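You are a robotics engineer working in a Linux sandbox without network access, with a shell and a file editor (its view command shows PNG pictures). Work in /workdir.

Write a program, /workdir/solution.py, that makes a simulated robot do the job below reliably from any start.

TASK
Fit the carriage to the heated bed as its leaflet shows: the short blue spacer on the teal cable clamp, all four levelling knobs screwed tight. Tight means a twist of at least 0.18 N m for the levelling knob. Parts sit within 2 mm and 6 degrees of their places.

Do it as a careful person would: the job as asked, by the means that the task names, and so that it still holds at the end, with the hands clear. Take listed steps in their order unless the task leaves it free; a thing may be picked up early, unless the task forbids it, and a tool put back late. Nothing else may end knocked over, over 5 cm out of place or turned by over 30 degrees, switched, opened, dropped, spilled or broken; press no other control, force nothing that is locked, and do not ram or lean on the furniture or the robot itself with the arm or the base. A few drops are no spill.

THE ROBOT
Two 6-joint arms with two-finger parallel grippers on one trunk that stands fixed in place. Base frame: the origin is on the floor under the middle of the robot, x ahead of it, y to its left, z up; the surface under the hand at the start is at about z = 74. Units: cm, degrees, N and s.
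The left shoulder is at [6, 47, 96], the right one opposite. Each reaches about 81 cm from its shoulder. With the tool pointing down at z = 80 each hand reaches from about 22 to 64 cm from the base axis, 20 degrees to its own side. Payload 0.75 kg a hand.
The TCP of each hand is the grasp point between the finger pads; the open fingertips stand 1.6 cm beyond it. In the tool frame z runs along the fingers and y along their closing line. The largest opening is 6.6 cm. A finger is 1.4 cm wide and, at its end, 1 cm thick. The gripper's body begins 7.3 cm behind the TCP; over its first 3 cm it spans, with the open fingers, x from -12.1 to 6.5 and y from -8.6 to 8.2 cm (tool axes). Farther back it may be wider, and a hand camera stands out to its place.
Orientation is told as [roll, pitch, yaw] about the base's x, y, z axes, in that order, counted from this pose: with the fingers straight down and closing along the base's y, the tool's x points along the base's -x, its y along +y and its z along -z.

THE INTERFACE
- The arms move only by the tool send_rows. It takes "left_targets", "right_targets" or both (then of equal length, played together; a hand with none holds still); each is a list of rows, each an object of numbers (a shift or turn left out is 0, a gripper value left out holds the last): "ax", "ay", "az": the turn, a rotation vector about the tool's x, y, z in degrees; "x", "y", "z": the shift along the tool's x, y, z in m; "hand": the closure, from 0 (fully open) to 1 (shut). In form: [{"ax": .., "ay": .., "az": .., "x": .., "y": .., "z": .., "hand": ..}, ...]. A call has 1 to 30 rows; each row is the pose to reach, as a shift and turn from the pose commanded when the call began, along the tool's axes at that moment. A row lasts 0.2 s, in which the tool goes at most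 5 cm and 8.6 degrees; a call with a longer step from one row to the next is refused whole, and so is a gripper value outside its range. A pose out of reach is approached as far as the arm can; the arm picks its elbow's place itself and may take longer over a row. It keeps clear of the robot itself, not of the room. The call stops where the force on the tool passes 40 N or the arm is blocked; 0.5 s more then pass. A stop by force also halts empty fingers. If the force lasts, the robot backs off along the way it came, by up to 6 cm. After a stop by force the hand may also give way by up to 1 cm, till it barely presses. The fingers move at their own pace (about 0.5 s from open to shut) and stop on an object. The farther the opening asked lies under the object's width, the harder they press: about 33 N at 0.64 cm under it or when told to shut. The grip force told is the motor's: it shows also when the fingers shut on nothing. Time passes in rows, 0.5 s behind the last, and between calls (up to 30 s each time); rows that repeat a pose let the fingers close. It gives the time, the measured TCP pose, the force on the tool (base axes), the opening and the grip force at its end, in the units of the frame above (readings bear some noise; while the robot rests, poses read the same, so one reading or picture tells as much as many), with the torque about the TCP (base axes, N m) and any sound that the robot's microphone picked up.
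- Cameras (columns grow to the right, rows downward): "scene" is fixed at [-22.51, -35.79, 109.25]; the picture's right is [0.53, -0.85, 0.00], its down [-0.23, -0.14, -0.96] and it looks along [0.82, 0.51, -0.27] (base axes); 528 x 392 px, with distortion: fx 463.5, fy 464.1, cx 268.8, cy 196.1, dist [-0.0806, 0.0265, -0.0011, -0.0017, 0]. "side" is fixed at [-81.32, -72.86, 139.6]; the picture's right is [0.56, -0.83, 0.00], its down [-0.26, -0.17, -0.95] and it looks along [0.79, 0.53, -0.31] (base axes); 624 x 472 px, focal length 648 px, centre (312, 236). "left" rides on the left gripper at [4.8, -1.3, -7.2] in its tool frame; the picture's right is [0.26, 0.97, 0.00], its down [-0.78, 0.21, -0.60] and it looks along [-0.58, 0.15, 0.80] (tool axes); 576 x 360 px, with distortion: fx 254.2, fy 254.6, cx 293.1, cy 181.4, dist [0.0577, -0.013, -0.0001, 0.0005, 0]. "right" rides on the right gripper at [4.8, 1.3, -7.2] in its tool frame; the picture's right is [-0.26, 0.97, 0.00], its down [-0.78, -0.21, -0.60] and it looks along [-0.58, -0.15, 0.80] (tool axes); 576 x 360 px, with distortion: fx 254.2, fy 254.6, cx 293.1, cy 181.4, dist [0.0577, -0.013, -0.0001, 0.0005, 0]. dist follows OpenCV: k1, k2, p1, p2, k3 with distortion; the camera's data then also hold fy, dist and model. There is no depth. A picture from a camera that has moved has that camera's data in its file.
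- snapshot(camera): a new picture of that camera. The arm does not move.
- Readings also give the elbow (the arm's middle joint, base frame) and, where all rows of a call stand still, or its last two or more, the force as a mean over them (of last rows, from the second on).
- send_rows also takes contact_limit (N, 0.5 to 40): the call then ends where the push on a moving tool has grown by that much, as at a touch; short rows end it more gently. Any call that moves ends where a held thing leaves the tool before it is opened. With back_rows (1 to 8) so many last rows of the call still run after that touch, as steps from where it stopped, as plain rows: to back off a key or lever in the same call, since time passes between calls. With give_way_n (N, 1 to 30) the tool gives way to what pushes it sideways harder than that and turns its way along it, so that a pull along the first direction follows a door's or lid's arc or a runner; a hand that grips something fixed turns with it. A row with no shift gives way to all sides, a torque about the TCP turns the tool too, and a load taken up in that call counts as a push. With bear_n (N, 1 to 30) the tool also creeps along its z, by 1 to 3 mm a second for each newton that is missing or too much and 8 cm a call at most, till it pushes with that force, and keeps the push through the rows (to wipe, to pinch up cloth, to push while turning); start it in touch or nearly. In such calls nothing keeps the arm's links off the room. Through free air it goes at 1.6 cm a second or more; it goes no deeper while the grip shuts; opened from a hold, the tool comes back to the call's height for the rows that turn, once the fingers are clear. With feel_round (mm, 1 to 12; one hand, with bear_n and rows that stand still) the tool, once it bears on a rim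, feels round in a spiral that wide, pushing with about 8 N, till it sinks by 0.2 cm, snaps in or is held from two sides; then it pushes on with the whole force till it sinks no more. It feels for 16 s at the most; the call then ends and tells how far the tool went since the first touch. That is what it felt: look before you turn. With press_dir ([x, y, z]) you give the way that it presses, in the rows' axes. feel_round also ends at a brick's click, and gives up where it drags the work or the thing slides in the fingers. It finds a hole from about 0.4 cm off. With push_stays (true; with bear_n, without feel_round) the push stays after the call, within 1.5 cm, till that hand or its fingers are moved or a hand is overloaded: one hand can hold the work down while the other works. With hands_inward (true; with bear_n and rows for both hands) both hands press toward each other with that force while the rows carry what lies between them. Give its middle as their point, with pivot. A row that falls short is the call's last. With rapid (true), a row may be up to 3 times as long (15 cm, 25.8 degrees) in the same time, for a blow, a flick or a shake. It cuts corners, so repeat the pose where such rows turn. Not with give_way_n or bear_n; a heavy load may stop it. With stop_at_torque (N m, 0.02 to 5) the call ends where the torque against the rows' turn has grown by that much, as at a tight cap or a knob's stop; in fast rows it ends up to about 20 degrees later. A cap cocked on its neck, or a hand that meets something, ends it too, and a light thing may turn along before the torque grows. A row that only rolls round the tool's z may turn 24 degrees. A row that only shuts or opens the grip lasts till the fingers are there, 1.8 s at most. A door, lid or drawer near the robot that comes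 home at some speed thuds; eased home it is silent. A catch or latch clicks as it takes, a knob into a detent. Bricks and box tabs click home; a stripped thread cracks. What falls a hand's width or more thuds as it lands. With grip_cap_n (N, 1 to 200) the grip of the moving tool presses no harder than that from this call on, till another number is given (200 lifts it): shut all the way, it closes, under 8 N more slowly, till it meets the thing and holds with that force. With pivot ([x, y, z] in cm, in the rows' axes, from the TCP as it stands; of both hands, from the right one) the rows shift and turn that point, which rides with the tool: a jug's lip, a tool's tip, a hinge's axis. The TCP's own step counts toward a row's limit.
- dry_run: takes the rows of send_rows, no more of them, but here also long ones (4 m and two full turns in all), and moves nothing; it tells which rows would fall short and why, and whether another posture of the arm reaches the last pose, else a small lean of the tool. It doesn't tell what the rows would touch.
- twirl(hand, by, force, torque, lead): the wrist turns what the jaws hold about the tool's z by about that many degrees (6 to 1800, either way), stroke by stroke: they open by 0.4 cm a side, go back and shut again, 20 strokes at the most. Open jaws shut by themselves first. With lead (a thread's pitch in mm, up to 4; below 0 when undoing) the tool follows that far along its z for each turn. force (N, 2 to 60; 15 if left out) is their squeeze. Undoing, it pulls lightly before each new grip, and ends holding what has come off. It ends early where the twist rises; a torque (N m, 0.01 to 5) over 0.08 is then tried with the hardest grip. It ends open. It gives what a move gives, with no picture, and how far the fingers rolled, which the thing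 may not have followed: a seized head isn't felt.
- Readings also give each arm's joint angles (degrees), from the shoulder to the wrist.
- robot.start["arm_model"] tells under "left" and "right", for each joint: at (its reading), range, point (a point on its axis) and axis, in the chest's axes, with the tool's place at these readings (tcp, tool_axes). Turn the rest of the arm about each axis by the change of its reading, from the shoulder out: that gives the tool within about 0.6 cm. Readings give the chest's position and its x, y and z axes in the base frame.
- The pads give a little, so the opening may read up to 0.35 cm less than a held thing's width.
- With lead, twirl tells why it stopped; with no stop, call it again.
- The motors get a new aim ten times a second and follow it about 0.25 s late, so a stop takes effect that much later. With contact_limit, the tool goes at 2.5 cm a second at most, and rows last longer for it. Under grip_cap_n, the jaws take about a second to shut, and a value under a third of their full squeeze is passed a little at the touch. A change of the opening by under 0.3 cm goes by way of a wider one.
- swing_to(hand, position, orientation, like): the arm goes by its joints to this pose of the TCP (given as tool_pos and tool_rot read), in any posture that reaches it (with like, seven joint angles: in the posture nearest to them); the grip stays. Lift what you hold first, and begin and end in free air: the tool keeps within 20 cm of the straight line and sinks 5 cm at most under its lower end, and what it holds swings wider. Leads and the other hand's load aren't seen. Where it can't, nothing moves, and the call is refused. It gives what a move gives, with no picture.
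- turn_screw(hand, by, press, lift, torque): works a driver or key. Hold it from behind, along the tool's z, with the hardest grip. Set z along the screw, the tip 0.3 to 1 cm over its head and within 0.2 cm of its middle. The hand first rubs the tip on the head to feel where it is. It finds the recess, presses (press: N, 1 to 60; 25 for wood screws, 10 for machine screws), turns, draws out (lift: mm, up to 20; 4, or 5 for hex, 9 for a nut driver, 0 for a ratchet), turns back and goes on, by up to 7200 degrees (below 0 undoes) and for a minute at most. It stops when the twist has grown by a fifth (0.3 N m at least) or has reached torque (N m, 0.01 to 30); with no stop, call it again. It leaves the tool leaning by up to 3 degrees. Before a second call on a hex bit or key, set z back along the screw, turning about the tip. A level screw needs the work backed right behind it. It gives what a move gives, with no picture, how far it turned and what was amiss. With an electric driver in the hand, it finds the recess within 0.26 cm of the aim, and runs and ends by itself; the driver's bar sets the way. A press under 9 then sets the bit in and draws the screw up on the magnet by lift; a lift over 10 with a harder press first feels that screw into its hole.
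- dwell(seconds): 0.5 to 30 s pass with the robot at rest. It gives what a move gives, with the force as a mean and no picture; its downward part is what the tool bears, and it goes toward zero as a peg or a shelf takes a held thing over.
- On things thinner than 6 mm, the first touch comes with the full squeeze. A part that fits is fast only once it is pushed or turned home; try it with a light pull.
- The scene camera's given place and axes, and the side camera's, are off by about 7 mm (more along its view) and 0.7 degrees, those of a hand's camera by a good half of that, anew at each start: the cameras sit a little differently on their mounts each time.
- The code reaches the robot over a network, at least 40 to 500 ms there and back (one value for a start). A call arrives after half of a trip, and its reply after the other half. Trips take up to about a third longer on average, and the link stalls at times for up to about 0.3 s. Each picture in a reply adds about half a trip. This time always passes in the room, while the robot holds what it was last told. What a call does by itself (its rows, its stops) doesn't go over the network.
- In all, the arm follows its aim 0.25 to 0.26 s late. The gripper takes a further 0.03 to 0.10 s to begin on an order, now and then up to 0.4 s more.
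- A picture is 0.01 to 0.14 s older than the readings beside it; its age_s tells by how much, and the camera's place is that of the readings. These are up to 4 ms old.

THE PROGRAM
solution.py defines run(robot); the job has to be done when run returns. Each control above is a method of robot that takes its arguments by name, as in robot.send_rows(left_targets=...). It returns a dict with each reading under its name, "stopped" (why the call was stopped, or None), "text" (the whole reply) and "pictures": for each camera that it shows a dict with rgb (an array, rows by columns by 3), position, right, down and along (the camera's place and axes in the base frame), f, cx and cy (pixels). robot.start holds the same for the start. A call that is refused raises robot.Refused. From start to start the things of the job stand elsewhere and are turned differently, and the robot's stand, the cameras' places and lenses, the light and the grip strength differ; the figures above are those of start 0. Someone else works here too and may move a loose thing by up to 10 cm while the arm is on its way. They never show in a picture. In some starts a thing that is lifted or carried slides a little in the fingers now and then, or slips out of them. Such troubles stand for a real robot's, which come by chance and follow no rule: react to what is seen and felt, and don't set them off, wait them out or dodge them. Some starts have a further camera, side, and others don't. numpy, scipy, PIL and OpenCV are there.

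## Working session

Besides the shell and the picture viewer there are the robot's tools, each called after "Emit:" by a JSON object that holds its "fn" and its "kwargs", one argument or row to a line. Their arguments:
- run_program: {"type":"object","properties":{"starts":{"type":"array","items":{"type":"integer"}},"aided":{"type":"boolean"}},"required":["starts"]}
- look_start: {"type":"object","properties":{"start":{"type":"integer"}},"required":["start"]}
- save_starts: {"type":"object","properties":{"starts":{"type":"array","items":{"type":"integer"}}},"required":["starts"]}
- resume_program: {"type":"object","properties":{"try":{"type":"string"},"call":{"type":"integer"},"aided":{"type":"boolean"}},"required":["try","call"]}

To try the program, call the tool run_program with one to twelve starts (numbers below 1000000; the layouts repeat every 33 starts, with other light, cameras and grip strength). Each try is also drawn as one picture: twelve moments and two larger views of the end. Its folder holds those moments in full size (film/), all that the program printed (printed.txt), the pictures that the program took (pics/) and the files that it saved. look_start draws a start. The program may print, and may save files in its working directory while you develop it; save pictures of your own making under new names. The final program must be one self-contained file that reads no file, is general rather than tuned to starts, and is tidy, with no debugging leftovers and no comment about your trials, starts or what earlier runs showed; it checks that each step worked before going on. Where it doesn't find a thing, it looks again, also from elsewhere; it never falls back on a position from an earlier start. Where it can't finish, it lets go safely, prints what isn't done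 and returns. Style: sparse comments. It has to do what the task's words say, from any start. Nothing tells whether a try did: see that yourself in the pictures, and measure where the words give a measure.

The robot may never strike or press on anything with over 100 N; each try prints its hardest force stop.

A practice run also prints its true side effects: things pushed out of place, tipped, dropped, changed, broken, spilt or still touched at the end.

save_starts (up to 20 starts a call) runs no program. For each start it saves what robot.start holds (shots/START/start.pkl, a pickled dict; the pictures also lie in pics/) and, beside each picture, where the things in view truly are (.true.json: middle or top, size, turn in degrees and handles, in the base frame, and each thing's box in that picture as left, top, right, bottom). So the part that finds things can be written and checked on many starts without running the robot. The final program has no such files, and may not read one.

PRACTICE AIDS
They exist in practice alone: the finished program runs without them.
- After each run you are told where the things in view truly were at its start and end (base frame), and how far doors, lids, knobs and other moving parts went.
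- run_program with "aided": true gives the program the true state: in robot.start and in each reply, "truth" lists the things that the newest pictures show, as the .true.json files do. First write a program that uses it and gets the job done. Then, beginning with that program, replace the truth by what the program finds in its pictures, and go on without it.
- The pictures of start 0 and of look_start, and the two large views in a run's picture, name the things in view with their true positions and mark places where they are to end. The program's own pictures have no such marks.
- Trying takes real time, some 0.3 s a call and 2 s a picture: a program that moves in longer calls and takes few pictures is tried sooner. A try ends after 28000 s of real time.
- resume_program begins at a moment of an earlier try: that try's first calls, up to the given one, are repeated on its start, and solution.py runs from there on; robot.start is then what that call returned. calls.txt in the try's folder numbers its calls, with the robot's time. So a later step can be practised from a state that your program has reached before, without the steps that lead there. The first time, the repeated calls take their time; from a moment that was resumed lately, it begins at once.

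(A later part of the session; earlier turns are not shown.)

```bash
cd /workdir; cat src/h_job.py
```

```text
# ---------------------------------------------------------------- the job

THREAD_RUN = 0.44  # how far a knob goes down from its first catch to its seat
TURNING_GRIP = pose((0, 0, TIP), TOOL_DOWN)  # keeps the fingertips well above the carriage
ROLL_LIMIT = 163
AMPLE_TWIST = 0.42  # as read, with the wrist's friction


def seated(kind, screw):
    return Thing(kind, pose(SCREWS[screw] + (kind.seat + kind.height / 2) * UP))


def wound_back(arm, place):
    """A knob at this place, turned so that the hand on it has its wrist wound back."""
    return Thing(KNOB, pose(place, turn(UP, arm.bearing(place) + ROLL_LIMIT)))


def wind(arm, roll):
    """Turns the held knob till the wrist is at this angle; False where it meets resistance first."""
    return arm.roll(arm.aimed[5] - roll, 12, stop_at_torque=0.13)


class Job(Bench):
    turned = 0  #D

    # ---- planning

    def stage(self):
        return STAGE + DECK * UP * len(of(CARRIAGE, self.fitted))

    def stance(self, arm, kind, held, foot, drop, reach, blocks):
        """Cost and bed-frame pose of the best way to stand a held part on a point of the bed."""
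        places = np.array([ON_SCREWS @ pose(rotation=turn(UP, a)) for a in (0, 180)]
                          if kind is CARRIAGE else stances(kind, held, foot))
        tools = self.rig.bed @ places @ inverse(held)
        eyes = (places @ inverse(held) @ inverse(arm.hand))[:, :3, 3]
        costs = strain(arm, tools, reach) + norm(eyes[:, :2]) / 4 + 8 * ramp(eyes[:, 2] - places[:, 2, 3], 7, 3) ** 2
        if kind is KNOB and drop > 0:
            roll = wrist_roll(arm, tools)
            costs += np.where(roll < -20, np.inf, 2 * ramp(roll, 60, -20))
        costs += squeeze(clearance(shifted(tools, -drop * UP), gripper_points(kind.opening), blocks))
        k = cheapest(arm, tools, costs)
        return (np.inf, None) if k is None else (costs[k], places[k])

    def destination(self, arm, kind, held, screws, blocks=()):
        """Cost, pose and screw for a held part; the screw is None where it has to be set down first."""
        if kind is CARRIAGE:
            return *self.stance(arm, kind, held, None, 0, WORK_REACH, blocks), 0
        lean = lean_of(held)
        cost, place = self.stance(arm, kind, held, self.stage(), -0.15, PICK_REACH, blocks)
        options = [(cost / 2 + 14 + max(-32 - lean, lean - 42, 0) / 3, place, None)]
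        if kind is KNOB and abs(lean) < 6 and abs(held[0, 3]) < 0.3:
            held = pose(held[:3, 3], TOOL_DOWN)
        elif kind is KNOB or not -33 < lean < 36:
            screws = []
        for screw in screws:
            tip = SCREWS[screw] + SCREW_TOP * UP
            drop = SCREW_TOP - kind.seat - 0.2 * (kind is not KNOB)
            options.append((*self.stance(arm, kind, held, tip, drop, WORK_REACH, blocks), screw))
        return min(options, key=lambda option: option[0])

    def plan(self, thing, screws):
        """Cost, arm and in-hand pose of the best way to pick a thing up."""
        kind, blocks = thing.kind, self.blocks(but=thing)
        tools, leans = grasps(thing)
        tools[:, 2, 3] -= self.height_error(thing, blocks)
        room = squeeze(clearance(tools, gripper_points(kind.opening), blocks)) + 1.5 * (np.arange(len(tools)) % 2)
        tools[:, 2, 3] += self.height_error(thing, blocks)
        best = (np.inf, None, None)
        for arm in self.rig.arms:
            costs = strain(arm, tools, PICK_REACH) + room + 2 * (arm is not self.working)
            for lean in sorted(set(leans), key=lambda lean: costs[leans == lean].min()):
                k = cheapest(arm, tools, np.where((leans == lean) & (costs < best[0]), costs, np.inf))
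                if k is not None:
                    held = inverse(tools[k]) @ thing.pose
                    cost = costs[k] + self.destination(arm, kind, kind.squared(held), screws)[0]
                    best = min(best, (cost, arm, held), key=lambda option: option[0])
        return best

    def height_error(self, thing, blocks):
        """How far a thing that lies flat seems to be above what bears it."""
        if thing.kind is CARRIAGE or 0.1 < thing.pose[2, 2] < 0.99:
            return 0
        foot = pose(thing.place - thing.kind.rise(thing.pose[:3, 2]) * UP)
        return np.clip(clearance(foot[None], np.zeros((1, 3)), blocks)[0] / 3, -1, 1)

    def choose(self, kind, screws):
        for lookouts in (LOOKOUTS, MORE_LOOKOUTS):
            if not of(kind, self.loose):
                self.mirages = []
                self.survey(lookouts, kind)
        options = []
        for thing in of(kind, self.loose):
            cost, arm, _ = self.plan(thing, screws)
            x, y, _ = carry(inverse(self.home), thing.place)
            cost = min(cost, 60) + 40 * (x > 21.5) + np.hypot(x + 8, y + 3) / 6 + 25 * thing.tries
            options.append((cost, arm, thing))
        if not options:
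            raise Trouble(f"no {kind.name} was found")
        _, arm, thing = min(options, key=lambda option: option[0])
        thing.tries += 1
        return arm or self.nearer(thing.place), thing

    # ---- handling

    def close_on(self, arm, thing, held):
        """Has a last look at a thing from just above it, comes down and grips it."""
        kind = thing.kind
        arm.approach(shifted(thing.pose @ inverse(held), 2.4 * UP), gap=kind.opening)
        view = arm.snap()
        fit = kind.fit(view, inverse(view.camera), thing.pose, spread([0.4, 0.4, 0.25], 2))
        note("hover", kind.name, fit.pose[:3, 3] - thing.place, fit.hits, fit.share, "lean", lean_of(held), arm.side)  #D
        if fit.share < 0.45:
            thing.range = 20
            self.notice(view)
            raise Trouble(f"the {kind.name} is no longer there")
        thing.pose = fit.pose if kind is CARRIAGE else pose(fit.pose[:3, 3], thing.pose[:3, :3])
        goal = thing.pose @ inverse(held)
        for _ in range(3):
            miss = arm.approach(goal, 2.4, free=False)[:3]
            note("at", miss @ goal[:3, :3], felt(arm))  #D
            if (np.abs(miss @ goal[:3, :3]) < (0.17, 0.35, 0.25)).all():
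                break
            arm.slack.drift(1)
            arm.slack.learn(APPROACH_WAY, arm.aimed - arm.q, APPROACH_WAY * (miss[2] < 0.1))
        held = inverse(arm.tool) @ thing.pose
        held[1, 3] = 0
        arm.fingers(0)
        if not arm.holds(kind):
            raise Trouble(f"the {kind.name} wasn't caught ({arm.gap:.2f} cm)")
        self.held = Thing(kind, kind.squared(held))

    def pick(self, arm, thing, held):
        self.use(arm)
        self.travel(arm, shifted(thing.pose @ inverse(held), 4.5 * UP), gap=thing.kind.opening, rest=0)
        self.close_on(arm, thing, held)
        self.loose.remove(thing)
        self.origin = thing, arm.tool
        held = self.held.pose  #D
        arm.lift(4)
        self.snap(arm)
        note("picked", held, self.held.pose, self.held.fit.hits, self.held.fit.share, felt(arm))  #D

    def fetch(self, kind, screws):
        """Gets a part into a hand that can fit it: the arm, the part's pose there, and its screw."""
        arm, thing = self.choose(kind, screws)
        for _ in range(4):
            self.inspect(arm, thing)
            self.leave_if_on_screw(thing)
            _, arm, held = self.plan(thing, screws)
            note("plan", kind.name, float(_), arm and arm.side, held)  #D
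            if arm is None:
                raise Trouble(f"there is no way to take hold of a {kind.name}")
            self.pick(arm, thing, held)
            _, place, screw = self.destination(arm, kind, self.held.pose, screws, self.blocks())
            note("destination", float(_), place, screw)  #D
            if place is None:
                raise Trouble(f"the {kind.name} can't be brought to the bed")
            if screw is not None:
                return arm, place, screw
            thing = self.set_down(arm, place)
            arm = self.plan(thing, screws)[1] or arm
        raise Trouble(f"no good hold on a {kind.name} was found")

    def leave_if_on_screw(self, thing):
        aside = norm((SCREWS - carry(inverse(self.rig.bed), thing.place))[:, :2])
        if thing.kind is not CARRIAGE and aside.min() < 0.4 and thing.pose[2, 2] > 0.99:
            if aside.argmin() in self.free_screws(thing.kind):
                self.pending = seated(thing.kind, aside.argmin())
            self.loose.remove(thing)
            raise Trouble(f"the {thing.kind.name} is on a screw already")

    def tool_for(self, place):
        held = self.held.pose
        if self.held.kind is KNOB and abs(lean_of(held)) < 6:
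            held = pose(held[:3, 3], TOOL_DOWN)
        return self.rig.bed @ place @ inverse(held)

    def offset(self, arm, place):
        """How far the held thing is from a place: sideways, at the worst of its holes, and upward."""
        holes = SCREWS if self.held.kind is CARRIAGE else -self.held.kind.height / 2 * UP[None]
        miss = carry(inverse(self.rig.bed) @ arm.tool @ self.held.pose, holes) - carry(place, holes)
        note("   offset", miss.mean(0), norm(miss[:, :2]).max(), miss[:, 2] if len(miss) > 1 else "", "held", self.held.pose[:3, 3], lean_of(self.held.pose), self.held.fit.hits, self.held.fit.share, "bed", self.rig.fit.hits, self.rig.fit.share, "F", np.array(arm.reply[arm.side + "_contact_force"]), truth(self.held.kind.name, arm.tool[:3, 3]), truth("heated bed", arm.tool[:3, 3]))  #D
        return norm(miss[:, :2]).max(), miss[:, 2]

    def bring(self, arm, place, in_doubt=False):
        """Carries the held thing over a place; in doubt, by way of a fresh look at the whole bed."""
        if in_doubt:
            note("AFRESH", self.rig.bed)  #D
            self.rig.loosen(0.4, 1)
            self.find_bed(arm)
            note("   found", self.rig.bed, self.rig.fit.hits, self.rig.fit.strays, self.rig.fit.count, truth("heated bed", arm.tool[:3, 3]))  #D
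        self.travel(arm, shifted(self.tool_for(place), 2.3 * UP), rest=0)
        arm.approach(shifted(self.tool_for(place), 1.3 * UP))
        if not self.sight(arm) and not in_doubt:
            self.bring(arm, place, in_doubt=True)

    def align(self, arm, place, tolerance):
        """Holds the thing just over a place; gives its height there."""
        for attempt in range(6):
            arm.approach(shifted(self.tool_for(place), HOVER * UP))
            self.sight(arm)
            aside, above = self.offset(arm, place)
            touching = above.max() < 0.05
            if aside < tolerance + 0.03 * attempt + 0.1 * touching and above.max() < HOVER + 0.35:
                return max(above.mean(), 0)
        raise Trouble(f"the {self.held.kind.name} couldn't be brought over its place")

    def let_go(self, arm):
        arm.ease()
        arm.fingers(min(arm.gap + 1.6, FULL_GAP))
        self.held = self.origin = None
        arm.lift(3.5)

    def set_down(self, arm, place):
        thing = Thing(self.held.kind, pose(carry(self.rig.bed, place[:3, 3])))
        self.bring(arm, place)
        arm.sink(self.align(arm, place, 0.3) + 0.1)
        self.rig.loosen(0.05, 0.3)
        self.loose.append(thing)
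        self.let_go(arm)
        return thing

    def put_back(self, arm):
        thing, tool = self.origin
        arm.lift(2.5)
        self.travel(arm, shifted(tool, 3.4 * UP))
        arm.approach(tool, 2.4, free=False)
        self.loose.append(thing)
        self.pending = None
        self.let_go(arm)

    def lies(self, arm, place, within, below):
        """Whether the held thing, pressed down, is centred on a place and no higher than `below`."""
        self.rig.loosen(0.1, 0.5)
        within += 0.15 * (not self.sight(arm))
        aside, above = self.offset(arm, place)
        return aside < within and above.max() < below

    def lower(self, arm, place, push, depth):
        """Brings the held thing down over the screws' tips till it has gone on by `depth`."""
        for attempt in range(3):
            self.bring(arm, place, in_doubt=attempt > 0)
            arm.sink(self.align(arm, place, 0.1) + push)
            if self.lies(arm, place, 0.55, -depth):
                return
            arm.seek()
            if self.lies(arm, place, 0.55, -depth):
                return
            arm.lift(2)
        raise Trouble(f"the {self.held.kind.name} didn't go on")

    def start_thread(self, arm, place):
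        """Presses the held knob on its screw's tip and gives it a first turn."""
        for attempt in range(4):
            self.bring(arm, place, in_doubt=attempt > 0)
            arm.sink(self.align(arm, place, 0.1) + 0.55)
            if self.lies(arm, place, 0.22, 0.25):
                self.turned = arm.q[5] + ROLL_LIMIT  #D
                origin, self.origin = self.origin, None  # a threaded knob is not to be put back
                if wind(arm, -ROLL_LIMIT) and self.lies(arm, place, 0.35, 0.25):
                    return
                note("UNWIND", felt(arm))  #D
                arm.ease()
                wind(arm, ROLL_LIMIT)
                self.origin = origin
            arm.lift(2)
        raise Trouble("the knob didn't take the thread")

    def shows(self, view, part):
        """Whether a picture shows a part in its seat."""
        fit = part.kind.fit(view, inverse(view.camera) @ self.rig.bed, part.pose, spread(0.2, 2))
        miss = fit.pose[:3, 3] - part.place
        note("confirm", view.on_bed, part.kind.name, miss, between(fit.pose[:3, 2], UP), fit.hits, fit.share, truth(part.kind.name, carry(self.rig.bed, part.place)), truth("heated bed", miss))  #D
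        miss[2] -= np.clip(miss[2], 0, 0.15 + THREAD_RUN * (not part.tight))
        seen = view.on_bed and fit.share > (0.68 if part.kind is CARRIAGE else 0.45)
        return seen and norm(miss) < 0.3 and between(fit.pose[:3, 2], UP) < 5

    def views_of(self, arm, part):
        yield self.snap(arm, search=True)
        for aside in (0, 50, -50):
            view = self.look(arm, carry(self.rig.bed, part.place), aside, 6, 9)
            yield view if view.on_bed else self.look(arm, self.rig.bed[:3, 3], aside, 9, 15, search=True)

    def confirm(self, arm):
        """Lists the part that was being fitted as fitted, if a picture shows it so."""
        part, self.pending = self.pending, None
        self.rig.loosen(0.1, 0.5)
        self.fitted.append(part)
        if not any(self.shows(view, part) for view in self.views_of(arm, part)):
            self.fitted.remove(part)
        return part in self.fitted

    def free_screws(self, *kinds):
        taken = [t.place for t in self.fitted if t.kind in kinds]
        return [k for k, screw in enumerate(SCREWS) if all(norm((place - screw)[:2]) > 1 for place in taken)]

    # ---- the leaflet's steps

    def fit_spacer(self, kind):
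        screws = [k for k in self.free_screws(TALL, SHORT) if (k == 0) == (kind is SHORT)]
        arm, place, screw = self.fetch(kind, screws)
        self.pending = seated(kind, screw)
        self.lower(arm, place, 0.8, 0.4)

    def fit_carriage(self, kind):
        for carriage in of(kind, self.loose):
            if norm(self.rig.bed[:3, 3] - self.home[:3, 3]) < 7 and self.plan(carriage, [])[0] > 13:
                self.draw_near(self.nearer(carriage.place))
        arm, seat, _ = self.fetch(kind, [])
        self.pending = Thing(kind, seat)
        self.lower(arm, shifted(seat, (SCREW_TOP - SPACER_TOP) * UP), 0.95, 0.5)

    def fit_knob(self, kind):
        slack = [t for t in of(KNOB, self.fitted) if not t.tight]
        if slack:
            arm = self.return_to(slack[0])
        else:
            arm, place, screw = self.fetch(kind, self.within_reach(self.free_screws(KNOB)))
            self.pending = seated(kind, screw)
            self.start_thread(arm, place)
            self.regrip(arm)
        self.tighten(arm, resists=bool(slack))
        self.pending.tight = True

    def return_to(self, knob):
        """Takes hold of a knob that is on its screw already; gives the arm."""
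        self.within_reach([norm(SCREWS - knob.place).argmin()])
        arm = self.nearer(carry(self.rig.bed, knob.place))
        self.look(arm, carry(self.rig.bed, knob.place), 0, 6, 9)
        thing = wound_back(arm, carry(self.rig.bed, knob.place + THREAD_RUN / 2 * UP))
        self.travel(arm, shifted(thing.pose @ inverse(TURNING_GRIP), 3.5 * UP))
        self.fitted.remove(knob)
        self.pending = knob
        self.close_on(arm, thing, TURNING_GRIP)
        return arm

    def regrip(self, arm):
        """Lifts off the held knob, winds the wrist back and takes hold again."""
        thing = wound_back(arm, carry(arm.tool, self.held.place))
        self.let_go(arm)
        arm.roll(arm.aimed[5] - ROLL_LIMIT)
        self.close_on(arm, thing, TURNING_GRIP)

    def tighten(self, arm, resists):
        """Screws the held knob down, stroke by stroke, till it is firm in a fresh grip."""
        for _ in range(14):
            arm.sink(0.45)
            start = arm.q[5]  #D
            if resists and self.firm(arm):
                self.turned += start - arm.q[5]; note("stroke", float(self.turned), arm.twist)  #D
                return
            resists = not wind(arm, -ROLL_LIMIT)
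            self.turned += start - arm.q[5]; note("stroke", float(self.turned), arm.twist, arm.tool[:3, 3] - carry(self.rig.bed, self.pending.place), felt(arm), truth("knob", arm.tool[:3, 3]), truth("heated bed", arm.tool[:3, 3]))  #D
            self.regrip(arm)
        raise Trouble("a knob didn't get tight")

    def firm(self, arm):
        """Turns on in small steps; True once the twist is ample."""
        for _ in range(16):
            before = arm.twist
            if not arm.roll(5) or not arm.holds(KNOB):
                raise Trouble("the hold on the knob was lost")
            note("firm", arm.twist, arm.q[5], arm.aimed[5], felt(arm), truth("knob", arm.tool[:3, 3]), truth("heated bed", arm.tool[:3, 3]))  #D
            if (before + arm.twist) / 2 > AMPLE_TWIST:
                return True
        return False

    # ---- shifting the bed

    def served(self, bed, shifts, screws):
        """For each shift of the bed, which screws one upright hand can reach, along with the stage."""
        def reaches(arm, point, limit):
            return arm.chain.stretch(upright(carry(bed, point + 4.5 * UP), 0) + moves) < limit

        moves = np.zeros((len(shifts), 4, 4))
        moves[:, :3, 3] = shifts
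        borne = [carry(inverse(self.home), carry(bed, SCREWS[k]) + shifts)[:, 0] > -13 for k in screws]
        reached = [[reaches(arm, SCREWS[k], WORK_REACH - 0.4) & reaches(arm, STAGE, PICK_REACH - 0.7)
                    for k in screws] for arm in self.rig.arms]
        return (np.any(reached, 0) & borne).T

    def within_reach(self, screws):
        """The screws whose knobs can be fitted now; slides the bed where there are none."""
        for last in (False, False, True):
            now = self.served(self.rig.bed, np.zeros((1, 3)), screws)[0]
            if now.any():
                return [k for k, served in zip(screws, now) if served]
            if last:
                raise Trouble("a screw is out of reach")
            shifts = grid(np.arange(-11.5, 1, 0.5), np.arange(-9, 4.1, 0.5), [0]) @ self.home[:3, :3].T
            places, doubt = self.home[:3, 3] + shifts, grid((-0.9, 0.9), (-0.9, 0.9), [0])
            count = np.all([self.served(self.home, shifts + d, screws) for d in doubt], 0).sum(1)
            costs = norm(places - self.rig.bed[:3, 3]) - 30 * (count > 0) - 3 * count
            for thing in self.loose:
                costs += 8 * (np.abs(thing.place - places)[:, :2].max(1) < PLATE_HALF + 2.3)
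            self.slide(shifted(self.home, shifts[costs.argmin()]), *of(CARRIAGE, self.fitted))

    def draw_near(self, arm):
        """Pulls the bed toward an arm by the nearest spacer, in line with its middle so that it won't turn."""
        bed = self.rig.bed
        spacer = min(of(TALL, self.fitted), key=lambda t: norm(carry(bed, t.place) - arm.chain.shoulder))
        self.slide(shifted(bed, 5 * level(heading(bed[:3, :3] @ spacer.place))), spacer)

    def slide(self, goal, handle):
        """Slides the bed over the board by a part that is fitted to it."""
        kind = handle.kind
        tools = grasps(Thing(kind, self.rig.bed @ handle.pose))[0][::2]
        ends = goal @ inverse(self.rig.bed) @ tools
        room = squeeze(clearance(tools, gripper_points(kind.opening), self.blocks(but=handle)))
        options = []
        for arm in self.rig.arms:
            costs = strain(arm, tools, PICK_REACH - 0.5) + strain(arm, ends, PICK_REACH - 0.5) + room
            k = cheapest(arm, tools, costs)
            if k is not None:
                options.append((costs[k], arm, inverse(self.rig.bed) @ tools[k]))
        if not options:
            raise Trouble("the bed can't be shifted")
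        _, arm, grasp = min(options, key=lambda option: option[0])
        note("slide", goal[:3, 3] - self.rig.bed[:3, 3], arm.side, grasp)  #D
        self.use(arm)
        self.travel(arm, shifted(self.rig.bed @ grasp, 3.5 * UP), gap=kind.opening)
        self.sight(arm)
        arm.approach(self.rig.bed @ grasp, 2.4, free=False)
        arm.fingers(0)
        if not arm.holds(kind):
            raise Trouble(f"the {kind.name} wasn't caught")
        grasp = inverse(self.rig.bed) @ arm.tool
        aim = goal @ grasp
        for _ in range(3):
            arm.move(aim, step=0.5)
            miss = difference(goal @ grasp, arm.tool) * (1, 1, 0, 0, 0, 1)
            note("sliding", miss, felt(arm), truth("heated bed", goal[:3, 3]))  #D
            if norm(miss[:2]) < 0.35 or arm.chain.posture(shifted(aim, miss[:3])) is None:
                break
            aim = shifted(aim, np.clip(miss[:3], -1.2, 1.2))
        moved = arm.tool @ inverse(grasp)
        skew = turn(UP, heading(moved[:, 0]) - heading(goal[:, 0]))
        self.rig.bed = pose((*moved[:2, 3], goal[2, 3]), skew @ goal[:3, :3])
        self.rig.loosen(0.4, 2)
        arm.ease()
        arm.fingers(kind.opening)
        arm.lift(4)
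        if not self.sight(arm):
            self.find_bed(arm)
        note("slid", self.rig.bed[:3, 3] - goal[:3, 3], truth("heated bed", goal[:3, 3]))  #D

    # ---- the whole

    def free_hand(self):
        arm = self.working
        if self.origin and arm.holds(self.held.kind):
            self.put_back(arm)
        else:
            self.let_go(arm)

    def recover(self):
        """Frees the hand after a mishap and takes stock of the bed."""
        self.free_hand()
        self.rig.loosen(0.3, 1)
        if self.pending:
            self.confirm(self.working)
        if not self.look(self.working, self.rig.bed[:3, 3], 0, 9, 13).on_bed:
            self.find_bed(self.working)

    def to_do(self):
        """The parts still to be fitted, in the leaflet's order."""
        return [kind for kind, count in COUNTS.items()
                for _ in range(count - sum(t.tight for t in of(kind, self.fitted)))]

    def next_step(self):
        """Looks round, fits one part, or at the end puts the bed back in its place; False when all is done."""
        away = difference(self.rig.bed, self.home)
        if not self.surveyed:
            self.survey(LOOKOUTS)
        elif self.to_do():
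            kind = self.to_do()[0]
            checkpoint(self, kind.name)  #D
            {CARRIAGE: self.fit_carriage, KNOB: self.fit_knob}.get(kind, self.fit_spacer)(kind)
            self.let_go(self.working)
            if not self.confirm(self.working):
                raise Trouble(f"a {kind.name} isn't in its place")
        elif norm(away[:2]) > 3 or abs(away[5]) > 15 * DEG:
            self.slide(self.home, *of(CARRIAGE, self.fitted))
        else:
            return False
        return True

    def work(self):
        mishaps = 0
        for _ in range(60):
            try:
                if mishaps:
                    self.recover()
                if not self.next_step():
                    return
                mishaps = 0
            except Trouble as trouble:
                note("TROUBLE", trouble)  #D
                mishaps += 1
                if mishaps > 7:
                    raise
                print(f"Trying again: {trouble}.")
        raise Trouble("too much went wrong")

    def check_over(self):
        """Looks whether the carriage still lies true under the knobs."""
        def agree(view):
            knobs = sum(self.shows(view, knob) for knob in of(KNOB, self.fitted))
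            note("CHECK", knobs, self.shows(self.masked(view), carriage))  #D
            return knobs > 1 and self.shows(self.masked(view), carriage)

        carriage = of(CARRIAGE, self.fitted)[0]
        carriage.tight = any(agree(view) for view in self.views_of(self.working, carriage))

    def withdraw(self):
        """Ends with empty hands, clear of the work."""
        if self.held or self.working.gap < FULL_GAP - 0.3:
            self.free_hand()
        self.park(self.working)
```

```bash
cd /workdir; cat src/b_view.py src/c_parts.py
```

```text
# ---------------------------------------------------------------- pictures

def sample(image, uv):
    flat = np.clip(uv.reshape(-1, 2), -1e4, 1e4).astype(np.float32)
    padded = np.r_[flat, np.zeros((512 - len(flat) % 512, 2), np.float32)].reshape(-1, 512, 2)
    out = cv2.remap(image, padded, None, cv2.INTER_LINEAR, borderMode=cv2.BORDER_REPLICATE)
    depth = image.shape[2:]
    return out.reshape((-1,) + depth)[:len(flat)].reshape(uv.shape[:-1] + depth)


def shares(rgb):
    return np.moveaxis(rgb / (rgb.sum(-1, keepdims=True) + 30), -1, 0)


class View:
    """One picture. Points are given in the camera's own frame."""

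    def __init__(self, picture, gains=1.0):
        self.rgb = (picture["rgb"] * np.float32(gains)).astype(np.float32)
        self.focal = np.array([picture["f"], picture.get("fy", picture["f"])])
        self.centre = np.array([picture["cx"], picture["cy"]])
        self.dist = np.array(picture.get("dist", np.zeros(5)), float)
        self.uncover()

    @property
    def smooth(self):
        return cv2.GaussianBlur(self.rgb, (0, 0), 0.9)

    def uncover(self):
        self.free = np.zeros(self.rgb.shape[:2], np.float32)
        self.free[3:-3, 3:-3] = 1

    def project(self, points):
        xy = np.clip(points[..., :2] / np.maximum(points[..., 2:], 0.1), -1.6, 1.6)
        x, y = xy[..., 0], xy[..., 1]
        k1, k2, p1, p2, k3 = self.dist
        r = x * x + y * y
        g = 1 + r * (k1 + r * (k2 + r * k3))
        u = x * g + 2 * p1 * x * y + p2 * (r + 2 * x * x)
        v = y * g + 2 * p2 * x * y + p1 * (r + 2 * y * y)
        return np.stack([u, v], -1) * self.focal + self.centre

    def rays(self, uv):
        flat = ((np.reshape(uv, (-1, 2)) - self.centre) / self.focal)[:, None]
        xy = cv2.undistortPoints(flat, np.eye(3), self.dist)[:, 0]
        return np.c_[xy, np.ones(len(xy))]

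    def on_level(self, uv, height):
        """Base-frame points where the pixels' rays meet a level plane."""
        rays = self.rays(uv) @ self.camera[:3, :3].T
        eye = self.camera[:3, 3]
        return eye + rays * ((height - eye[2]) / np.minimum(rays[:, 2], -1e-3))[:, None]

    def pixels(self, points):
        return self.project(carry(inverse(self.camera), points))

    def sees(self, uv):
        return sample(self.free, uv) > 0.99

    def hide(self, T, hulls):
        self.free = self.free.copy()
        for points in hulls:
            hull = cv2.convexHull(self.project(carry(T, points)).round().astype(np.int32))
            cv2.fillConvexPoly(self.free, hull, 0)
            cv2.polylines(self.free, [hull], True, 0, 6)


PATTERN_CELLS = grid(*[np.arange(-15, 15.1, 0.5)] * 2, [0])


def matches(view, layers, patterns, around, yaws, within=36):
    """The level poses at which the patterns best match the picture's layers."""
    xs, ys = (c + np.arange(-36, 36, 0.5) for c in around[:2])
    uv = view.pixels(grid(xs, ys, [around[2]]))
    ground = (sample(np.float32(layers), uv) * view.sees(uv)[:, None]).reshape(len(xs), len(ys), -1)
    found = []
    for yaw in yaws:
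        spin = cv2.getRotationMatrix2D((30, 30), yaw, 1)
        kernels = [cv2.warpAffine(np.float32(p).reshape(61, 61), spin, (61, 61)) for p in patterns]
        score = sum(cv2.filter2D(ground[..., k], -1, kernel, borderType=0) for k, kernel in enumerate(kernels))
        score[np.maximum.outer(np.abs(xs - around[0]), np.abs(ys - around[1])) > within] = -np.inf
        i, j = np.unravel_index(score.argmax(), score.shape)
        found.append((score[i, j], pose((xs[i], ys[j], around[2]), turn(UP, yaw))))
    scores = np.array([score for score, _ in found])
    peaks = (scores >= np.roll(scores, 1)) & (scores >= np.roll(scores, -1))
    return [found[k][1] for k in np.argsort(-scores) if peaks[k] or scores[k] >= np.sort(scores)[-2]][:4]


class Edges:
    """Sample points on a thing's edges: place, direction and the way out."""

    def __init__(self, points, along, out, test):
        self.points = np.asarray(points, float)
        self.along = np.broadcast_to(np.asarray(along, float), self.points.shape)
        self.out = np.broadcast_to(np.asarray(out, float), self.points.shape)
        self.test = test

    def only(self, keep):
        return Edges(self.points[keep], self.along[keep], self.out[keep], self.test)

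    def drawn(self, view, T):
        uv = view.project(carry(T, self.points))
        tangent = unit(view.project(carry(T, self.points + 0.01 * self.along)) - uv)
        normal = tangent[:, ::-1] * [1, -1]
        out = view.project(carry(T, self.points + 0.01 * self.out)) - uv
        return uv, normal * np.where((out * normal).sum(1) < 0, -1, 1)[:, None]

    def measure(self, view, T, reach):
        """Points in view, the pixels found for them, their normals and which were found."""
        uv, normal = self.drawn(view, T)
        seen = view.sees(uv)
        uv, normal = uv[seen], normal[seen]
        steps = np.arange(-reach - 3, reach + 3.01, 0.5)
        line = uv[:, None] + steps[:, None] * normal[:, None]
        across = (normal[:, ::-1] * [1, -1])[:, None]
        colour = sum(sample(view.rgb, line + s * across) for s in (-1, 0, 1)) / 3
        slope = norm(colour[:, 7:-5] - colour[:, 5:-7])
        score = slope * self.test(colour[:, 1:-11], colour[:, 11:-1])
        score[:, 1:-1] *= (slope[:, 1:-1] >= slope[:, 2:]) & (slope[:, 1:-1] >= slope[:, :-2])
        score *= np.exp(-0.7 * (steps[6:-6] / reach) ** 2)
        i, k = np.arange(len(uv)), score[:, 1:-1].argmax(1) + 1
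        a, b, c = slope[i, k - 1], slope[i, k], slope[i, k + 1]
        offset = steps[k + 6] + 0.25 * np.clip((a - c) / np.minimum(a - 2 * b + c, -1e-6), -1, 1)
        found = uv + offset[:, None] * normal
        return self.points[seen], found, normal, (score[i, k] > 2.5) & view.sees(found)


def segment(a, b, out, test, step):
    a, b = np.array(a, float), np.array(b, float)
    count = max(2, int(norm(b - a) / step))
    share = (np.arange(count)[:, None] + 1) / (count + 1)
    return Edges(a + share * (b - a), unit(b - a), out, test)


def circle(centre, radius, test, count, inward=False):
    a = (np.arange(count) + 0.5) * 2 * np.pi / count
    out = np.c_[np.cos(a), np.sin(a), 0 * a]
    return Edges(centre + radius * out, np.cross(UP, out), -out if inward else out, test)


def rectangle(x0, x1, y0, y1, z, test, step):
    corners = np.array([[x0, y0, z], [x1, y0, z], [x1, y1, z], [x0, y1, z]], float)
    return joined([segment(a, b, np.cross(unit(b - a), UP), test, step)
                   for a, b in zip(corners, np.roll(corners, -1, 0))])


def joined(edges):
    fields = [np.concatenate([getattr(e, f) for e in edges]) for f in ("points", "along", "out")]
    return Edges(*fields, edges[0].test)


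def facing(edges, eye):
    return ((eye - edges.points) * edges.out).sum(1) > 0


def outline(edges, eye, depth):
    """Top edges of a slab, moved to its foot where the side shows."""
    drop = np.outer(facing(edges, eye) * depth, UP)
    return Edges(edges.points - drop, edges.along, edges.out, edges.test)


class Fit:
    """Pose of a thing in a view, fitted to the edges of its model.

    `frame` is the working frame's pose for the camera; `model(eye, reach)` lists the
    edges to be seen from `eye`; `doubt` is the covariance of the guess, as a twist in
    the thing's frame; `reaches` are the search ranges of the rounds, in pixels.
    """

    def __init__(self, view, frame, model, guess, doubt, reaches, shift=(0, 0, 0)):
        prior = np.linalg.inv(doubt)
        self.twist = np.r_[shift, 0.0, 0.0, 0.0]
        for reach in reaches:
            T = frame @ guess @ from_twist(self.twist)
            marks = [edges.measure(view, T, reach) for edges in model(inverse(T)[:3, 3], reach)]
            points, found, normal, good = (np.concatenate(field) for field in zip(*marks))
            self.marks = points, found, normal, good  #D
            nudged = [frame @ guess @ from_twist(self.twist + d) for d in 1e-4 * np.eye(6)]
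            now, *moved = [(view.project(carry(U, points)) * normal).sum(1) for U in [T] + nudged]
            slope, error = (np.array(moved) - now).T / 1e-4, (found * normal).sum(1) - now
            for _ in range(4):
                soft = 0.25 * reach
                weight = good / (1 + (error / soft) ** 2) / max(1.0, soft) ** 2
                total = prior + slope.T @ (slope * weight[:, None])
                step = np.linalg.solve(total, slope.T @ (weight * error) - prior @ self.twist)
                self.twist, error = self.twist + step, error - slope @ step
        self.pose = guess @ from_twist(self.twist)
        self.doubt = np.linalg.inv(total)
        self.hits = int((good & (np.abs(error) < 1.0)).sum())
        self.strays, self.count = int(good.sum()) - self.hits, len(error)
        self.share, self.merit = self.hits / max(15, self.count), self.hits - self.strays
# ---------------------------------------------------------------- the parts

def block(T, x, y, top, rounding=0.0):
    """An obstacle: all that lies under a rounded rectangle in frame T."""
    return inverse(T @ pose((np.mean(x), np.mean(y), top))), np.array([np.ptp(x), np.ptp(y)]) / 2, rounding


def leaned(lean):
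    """The tool's axes on an upright part; a positive lean lowers the camera's side."""
    return TOOL_DOWN @ turn((0, 1, 0), -lean)


def lean_of(held):
    return np.arctan2(-held[0, 2], -held[2, 2]) / DEG


class Spacer:
    """A round part. Its frame sits at its middle, with z along its bore."""

    PLAY = spread([0.25, 0.04, 0.25], [1, 5, 1])  # between the pads
    SPINS = range(0, 360, 15)
    LEANS = (0, 10, -10, 18, -18, 26, -26, 32, -32, 38, -40, 44, 50, -50, 58, -58, 66, 122, -122, 130, -130)

    def __init__(self, name, radius, height, seat, hue, hue_width):
        self.name, self.radius, self.height, self.seat = name, radius, height, seat
        self.hue, self.hue_width = hue, hue_width
        self.width, self.opening = 2 * radius, 2 * radius + 1.6
        self.hulls = [np.concatenate([circle(s * height / 2 * UP, radius, None, 12).points for s in (-1, 1)])]

    def rise(self, axis):
        """Height of the middle above the lowest point."""
        return self.height / 2 * abs(axis[2]) + self.radius * norm(axis[:2])

    def blocks(self, T):
        radius = self.radius + 0.3 * norm(T[:2, 2])
        return [block(pose(T[:3, 3]), (0, 0), (0, 0), self.rise(T[:3, 2]), radius)]

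    def grip(self, lean, tilt):
        """Where the part's middle is to lie in the frame of a tool that is `tilt` off the vertical."""
        depth = (self.height / 2 - 0.27 - 0.65 * np.sin(tilt * DEG)) / np.cos(tilt * DEG)
        return np.array([TIP_X, 0, TIP - min(depth, 0.6)])

    def settled(self, T):
        """The pose as it must be at rest, with a level y axis."""
        axis = T[:3, 2] * np.sign(T[2, 2])
        slope = 0 if axis[2] > 0.85 else 90 if axis[2] < 0.3 else between(axis, UP)
        return pose(T[:3, 3], turn(UP, heading(axis) * (slope > 0)) @ turn((0, 1, 0), slope))

    def squared(self, held):
        """The pose in the tool's frame as the pads square it."""
        return pose(held[:3, 3], leaned(wrap(lean_of(held), 180)).T)

    def postures(self):
        return [np.eye(3)] + [turn(UP, a) @ turn((0, 1, 0), 90) for a in range(0, 180, 30)]

    def tint(self, rgb):
        hsv = cv2.cvtColor(np.float32(rgb).reshape(-1, 1, 3), cv2.COLOR_RGB2HSV) if rgb.size else rgb
        hue, saturation, value = np.moveaxis(hsv.reshape(rgb.shape), -1, 0)
        near = ramp(np.abs(wrap(hue - self.hue)), self.hue_width + 3, self.hue_width)
        return near * ramp(saturation, 0.42, 0.52) * ramp(value, 25, 45)

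    def spots(self, view, locate):
        """Places of the patches with this part's colour and about its size; `locate` maps pixels to places."""
        mask = np.uint8(self.tint(view.smooth) * view.free > 0.5)
        _, _, stats, centres = cv2.connectedComponentsWithStats(mask)
        if len(centres) < 2:
            return []
        points = locate(centres[1:])
        depth = carry(inverse(view.camera), points)[:, 2]
        size = stats[1:, 4] * (depth / view.focal[0]) ** 2 / (self.radius * (2 * self.radius + self.height))
        return list(points[(size > 0.4) & (size < 2.4) & (stats[1:, 4] > 12)])

    def outer_test(self, inside, outside):
        return self.tint(inside) * (1 - self.tint(outside))

    def face_test(self, inside, outside):
        return self.tint(inside) * np.maximum(1 - self.tint(outside), darker(outside, inside))

    def bore_test(self, inside, outside):
        return self.tint(inside) * darker(outside, inside)

    def model(self, eye, reach):
        top = np.copysign(self.height / 2, eye[2])
        rim, foot = (circle(z * UP, self.radius, self.outer_test, 36) for z in (top, -top))
        edges = [rim.only(facing(rim, eye) != (abs(eye[2]) > abs(top))), foot.only(facing(foot, eye))]
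        if abs(eye[2]) > 0.5 * norm(eye) and reach < 5:
            edges.append(circle(top * UP, 0.26, self.bore_test, 16, inward=True))
        aside = np.arccos(min(1, self.radius / max(norm(eye[:2]), 1e-6))) / DEG
        outs = [level(heading(eye) + s * aside) for s in (-1, 1) if aside > 65]
        return edges + [segment(self.radius * o + top * UP, self.radius * o - top * UP, o, self.outer_test, 0.2)
                        for o in outs]

    def fit(self, view, frame, guess, doubt):
        return Fit(view, frame, self.model, guess, doubt, (12, 8, 5, 3, 2, 2))


class Knob(Spacer):
    TEETH = 14

    def grip(self, lean, tilt):
        return super().grip(lean, tilt) * (lean != 0, 1, 1) + (0, 0, 0.1)

    def settled(self, T):
        slope = between(T[:3, 2], UP)
        slope *= slope > 6
        return pose(T[:3, 3], turn(UP, heading(T[:3, 2]) * (slope > 0)) @ turn((0, 1, 0), slope))

    def postures(self):
        return [np.eye(3)] + [turn(level(a), 28) for a in range(0, 360, 90)]

    def teeth(self, radius, phase):
        angles = (np.arange(self.TEETH)[:, None] + phase + (-0.09, 0.09)).ravel() * 360 / self.TEETH
        out = np.array([level(a) for a in angles])
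        return Edges(radius * out + self.height / 2 * UP, np.cross(UP, out), out, self.face_test)

    def flanks(self):
        sides = np.tile([-1, 1], self.TEETH)
        out = np.array([level(a) for a in (np.arange(2 * self.TEETH) // 2 + 0.25 * sides) * 360 / self.TEETH])
        ahead = np.cross(UP, out) * sides[:, None]
        return Edges(1.9 * out + self.height / 2 * UP, out - 0.7 * ahead, ahead + 0.7 * out, self.face_test)

    def model(self, eye, reach):
        top = self.height / 2
        ring = circle(top * UP, 0.41, self.outer_test, 20, inward=True)
        if reach > 3:
            rim, foot = (circle(z * UP, r, self.outer_test, 42) for z, r in ((top, 1.9), (top - 1.1, 1.95)))
            return [rim.only(~facing(rim, eye)), foot.only(facing(foot, eye)), ring]
        return [self.teeth(2.0, 0), self.teeth(1.8, 0.5), self.flanks(), ring]

    def fit(self, view, frame, guess, doubt):
        rough = Fit(view, frame, self.model, guess, doubt, (18, 12, 8, 5, 4))
        doubt = 4 * rough.doubt * np.outer(*[np.arange(6) < 5] * 2) + spread(0.1, [2, 2, 5])
        spins = [pose(rotation=turn(UP, k * 120 / self.TEETH)) for k in range(3)]
        return max((Fit(view, frame, self.model, rough.pose @ spin, doubt, (3, 2, 2)) for spin in spins),
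                   key=lambda fit: fit.share)


ARM_HALF, SPINE_HALF = 1.1, 2.5
BLOCK = np.array([2.15, 1.38, 0.9])


def metal_test(inside, outside):
    (ri, _, bi), (ro, _, bo) = shares(inside), shares(outside)
    plain = ramp(np.abs(ri - bi), 0.075, 0.05) * ramp(inside.sum(-1), 150, 220)
    return plain * np.maximum(ramp((ro - bo) - (ri - bi), 0.015, 0.04), darker(outside, inside))


def side_test(inside, outside):
    return ramp(inside.sum(-1), 100, 160)


def block_test(inside, outside):
    return darker(inside, outside) * ramp(inside.sum(-1), 380, 300)


def carriage_cover(margin):
    def covered(p):
        x, y = np.abs(p.T)
        arm = np.hypot(x - 6, np.maximum(y - 7.2, 0)) < ARM_HALF + margin
        return arm | ((x < 6) & (y < SPINE_HALF + margin))
    return covered


def block_covers(middle):
    return [(middle + z * BLOCK[2], box_cover(-2.45, 2.45, -1.65, 1.65)) for z in (-0.4, 0.2, 1)]


def carriage_model(middle, drop=0.0):
    """The carriage's edges, with the middle of its belt block at the given height.

    A side that shows has two edges; wide searches expect the one `drop` below the top.
    """
    lines, deck = [], (middle - BLOCK[2]) * UP
    for screw in SCREWS:
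        flip = np.sign(screw)
        lines += [segment(flip * a + deck, flip * b + deck, flip * out, metal_test, 0.35) for a, b, out in (
            ((6 + ARM_HALF, 0, 0), (6 + ARM_HALF, 7.2, 0), (1, 0, 0)),
            ((6 - ARM_HALF, SPINE_HALF + 0.5, 0), (6 - ARM_HALF, 7.2, 0), (-1, 0, 0)),
            ((0, SPINE_HALF, 0), (5.5 - ARM_HALF, SPINE_HALF, 0), (0, 1, 0)))]
        end = circle(screw + deck, ARM_HALF, metal_test, 20)
        lines.append(end.only(end.out[:, 1] * flip[1] > 0))
    plate = joined(lines)
    top = rectangle(-BLOCK[0], BLOCK[0], -BLOCK[1], BLOCK[1], middle + BLOCK[2], block_test, 0.3)

    def model(eye, reach):
        edges = [outline(plate, eye, drop)]
        if reach <= 3:
            near = plate.only(facing(plate, eye))
            edges = [outline(plate, eye, DECK - SPACER_TOP), Edges(near.points, near.along, near.out, side_test)]
        return [unhidden(e, eye, block_covers(middle)) for e in edges] + [top.only(~facing(top, eye))]

    return model


def assembled_model():
    deck = [(z, carriage_cover(0.25)) for z in (SPACER_TOP, DECK)]
    bed, carriage = bed_model(deck + block_covers(DECK + BLOCK[2])), carriage_model(DECK + BLOCK[2])
    return lambda eye, reach: bed(eye, reach) + carriage(eye, reach)


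class Carriage:
    """Held by its belt block, where its frame sits; x runs along the spine."""

    PLAY = spread([0.06, 0.25, 0.25], [4, 1, 1])
    SPINS, LEANS = (90, 270), (-34, -28, -20, -10, 0, 10, 20, 28, 35)
    SLABS = [((-7.1, -4.9), (-8.3, 8.3)), ((4.9, 7.1), (-8.3, 8.3)), ((-5.5, 5.5), (-SPINE_HALF, SPINE_HALF))]
    name, width, opening, height = "carriage", 2 * BLOCK[0], 6.2, 2 * BLOCK[2]
    grip = Spacer.grip

    def __init__(self):
        self.models = [carriage_model(0, drop) for drop in (0, DECK - SPACER_TOP)]
        faces = np.array([SPACER_TOP - DECK, 0]) - BLOCK[2]
        self.hulls = [grid(x, np.linspace(*y, 12), faces) for x, y in self.SLABS]
        self.hulls.append(grid(*np.outer(BLOCK, (-1, 1))))

    def blocks(self, T):
        slabs = [block(T, x, y, -BLOCK[2]) for x, y in self.SLABS]
        return slabs + [block(T, *np.outer(BLOCK[:2], (-1, 1)), BLOCK[2])]

    def settled(self, T):
        return T

    squared = settled

    def fit(self, view, frame, guess, doubt):
        fits = [Fit(view, frame, model, guess, doubt, (18, 12, 8, 5, 3, 2, 2)) for model in self.models]
        return max(fits, key=lambda fit: fit.hits)

    def guesses(self, view, around):
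        """Likely poses: a bright H with a dark block in its middle."""
        red, _, blue = shares(view.smooth)
        light = np.log(view.smooth.mean(2) + 20)
        layers = np.dstack([ramp(red - blue, 0.075, 0.045), light - np.median(light[view.free > 0])])
        x, y = np.abs(PATTERN_CELLS[:, :2].T)
        metal, halo = carriage_cover(0)(PATTERN_CELLS[:, :2]), carriage_cover(1.5)(PATTERN_CELLS[:, :2])
        dark = (x < BLOCK[0]) & (y < BLOCK[1])
        shape = metal / metal.sum() - (halo & ~metal) / (halo & ~metal).sum()
        bright = shape + (metal & ~dark) / (metal & ~dark).sum() * 0.5 - dark / dark.sum() * 0.5
        return matches(view, layers, (shape, bright), around, range(0, 180, 6))


TALL = Spacer("tall spacer", 0.775, 1.8, 0, 20.5, 5.5)
SHORT = Spacer("short spacer", 0.775, 1.2, CLAMP_TOP, 210, 15)
KNOB = Knob("levelling knob", 2.0, 1.5, DECK, 2, 10)
CARRIAGE = Carriage()
BARE, ASSEMBLED = bed_model(), assembled_model()
COUNTS = {TALL: 3, SHORT: 1, CARRIAGE: 1, KNOB: 4}


class Thing:
    def __init__(self, kind, T):
        self.kind, self.pose = kind, T
        self.range = 99  # how far off the picture was that gave the pose
        self.tight = kind is not KNOB
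        self.tries = 0

    @property
    def place(self):
        return self.pose[:3, 3]
```

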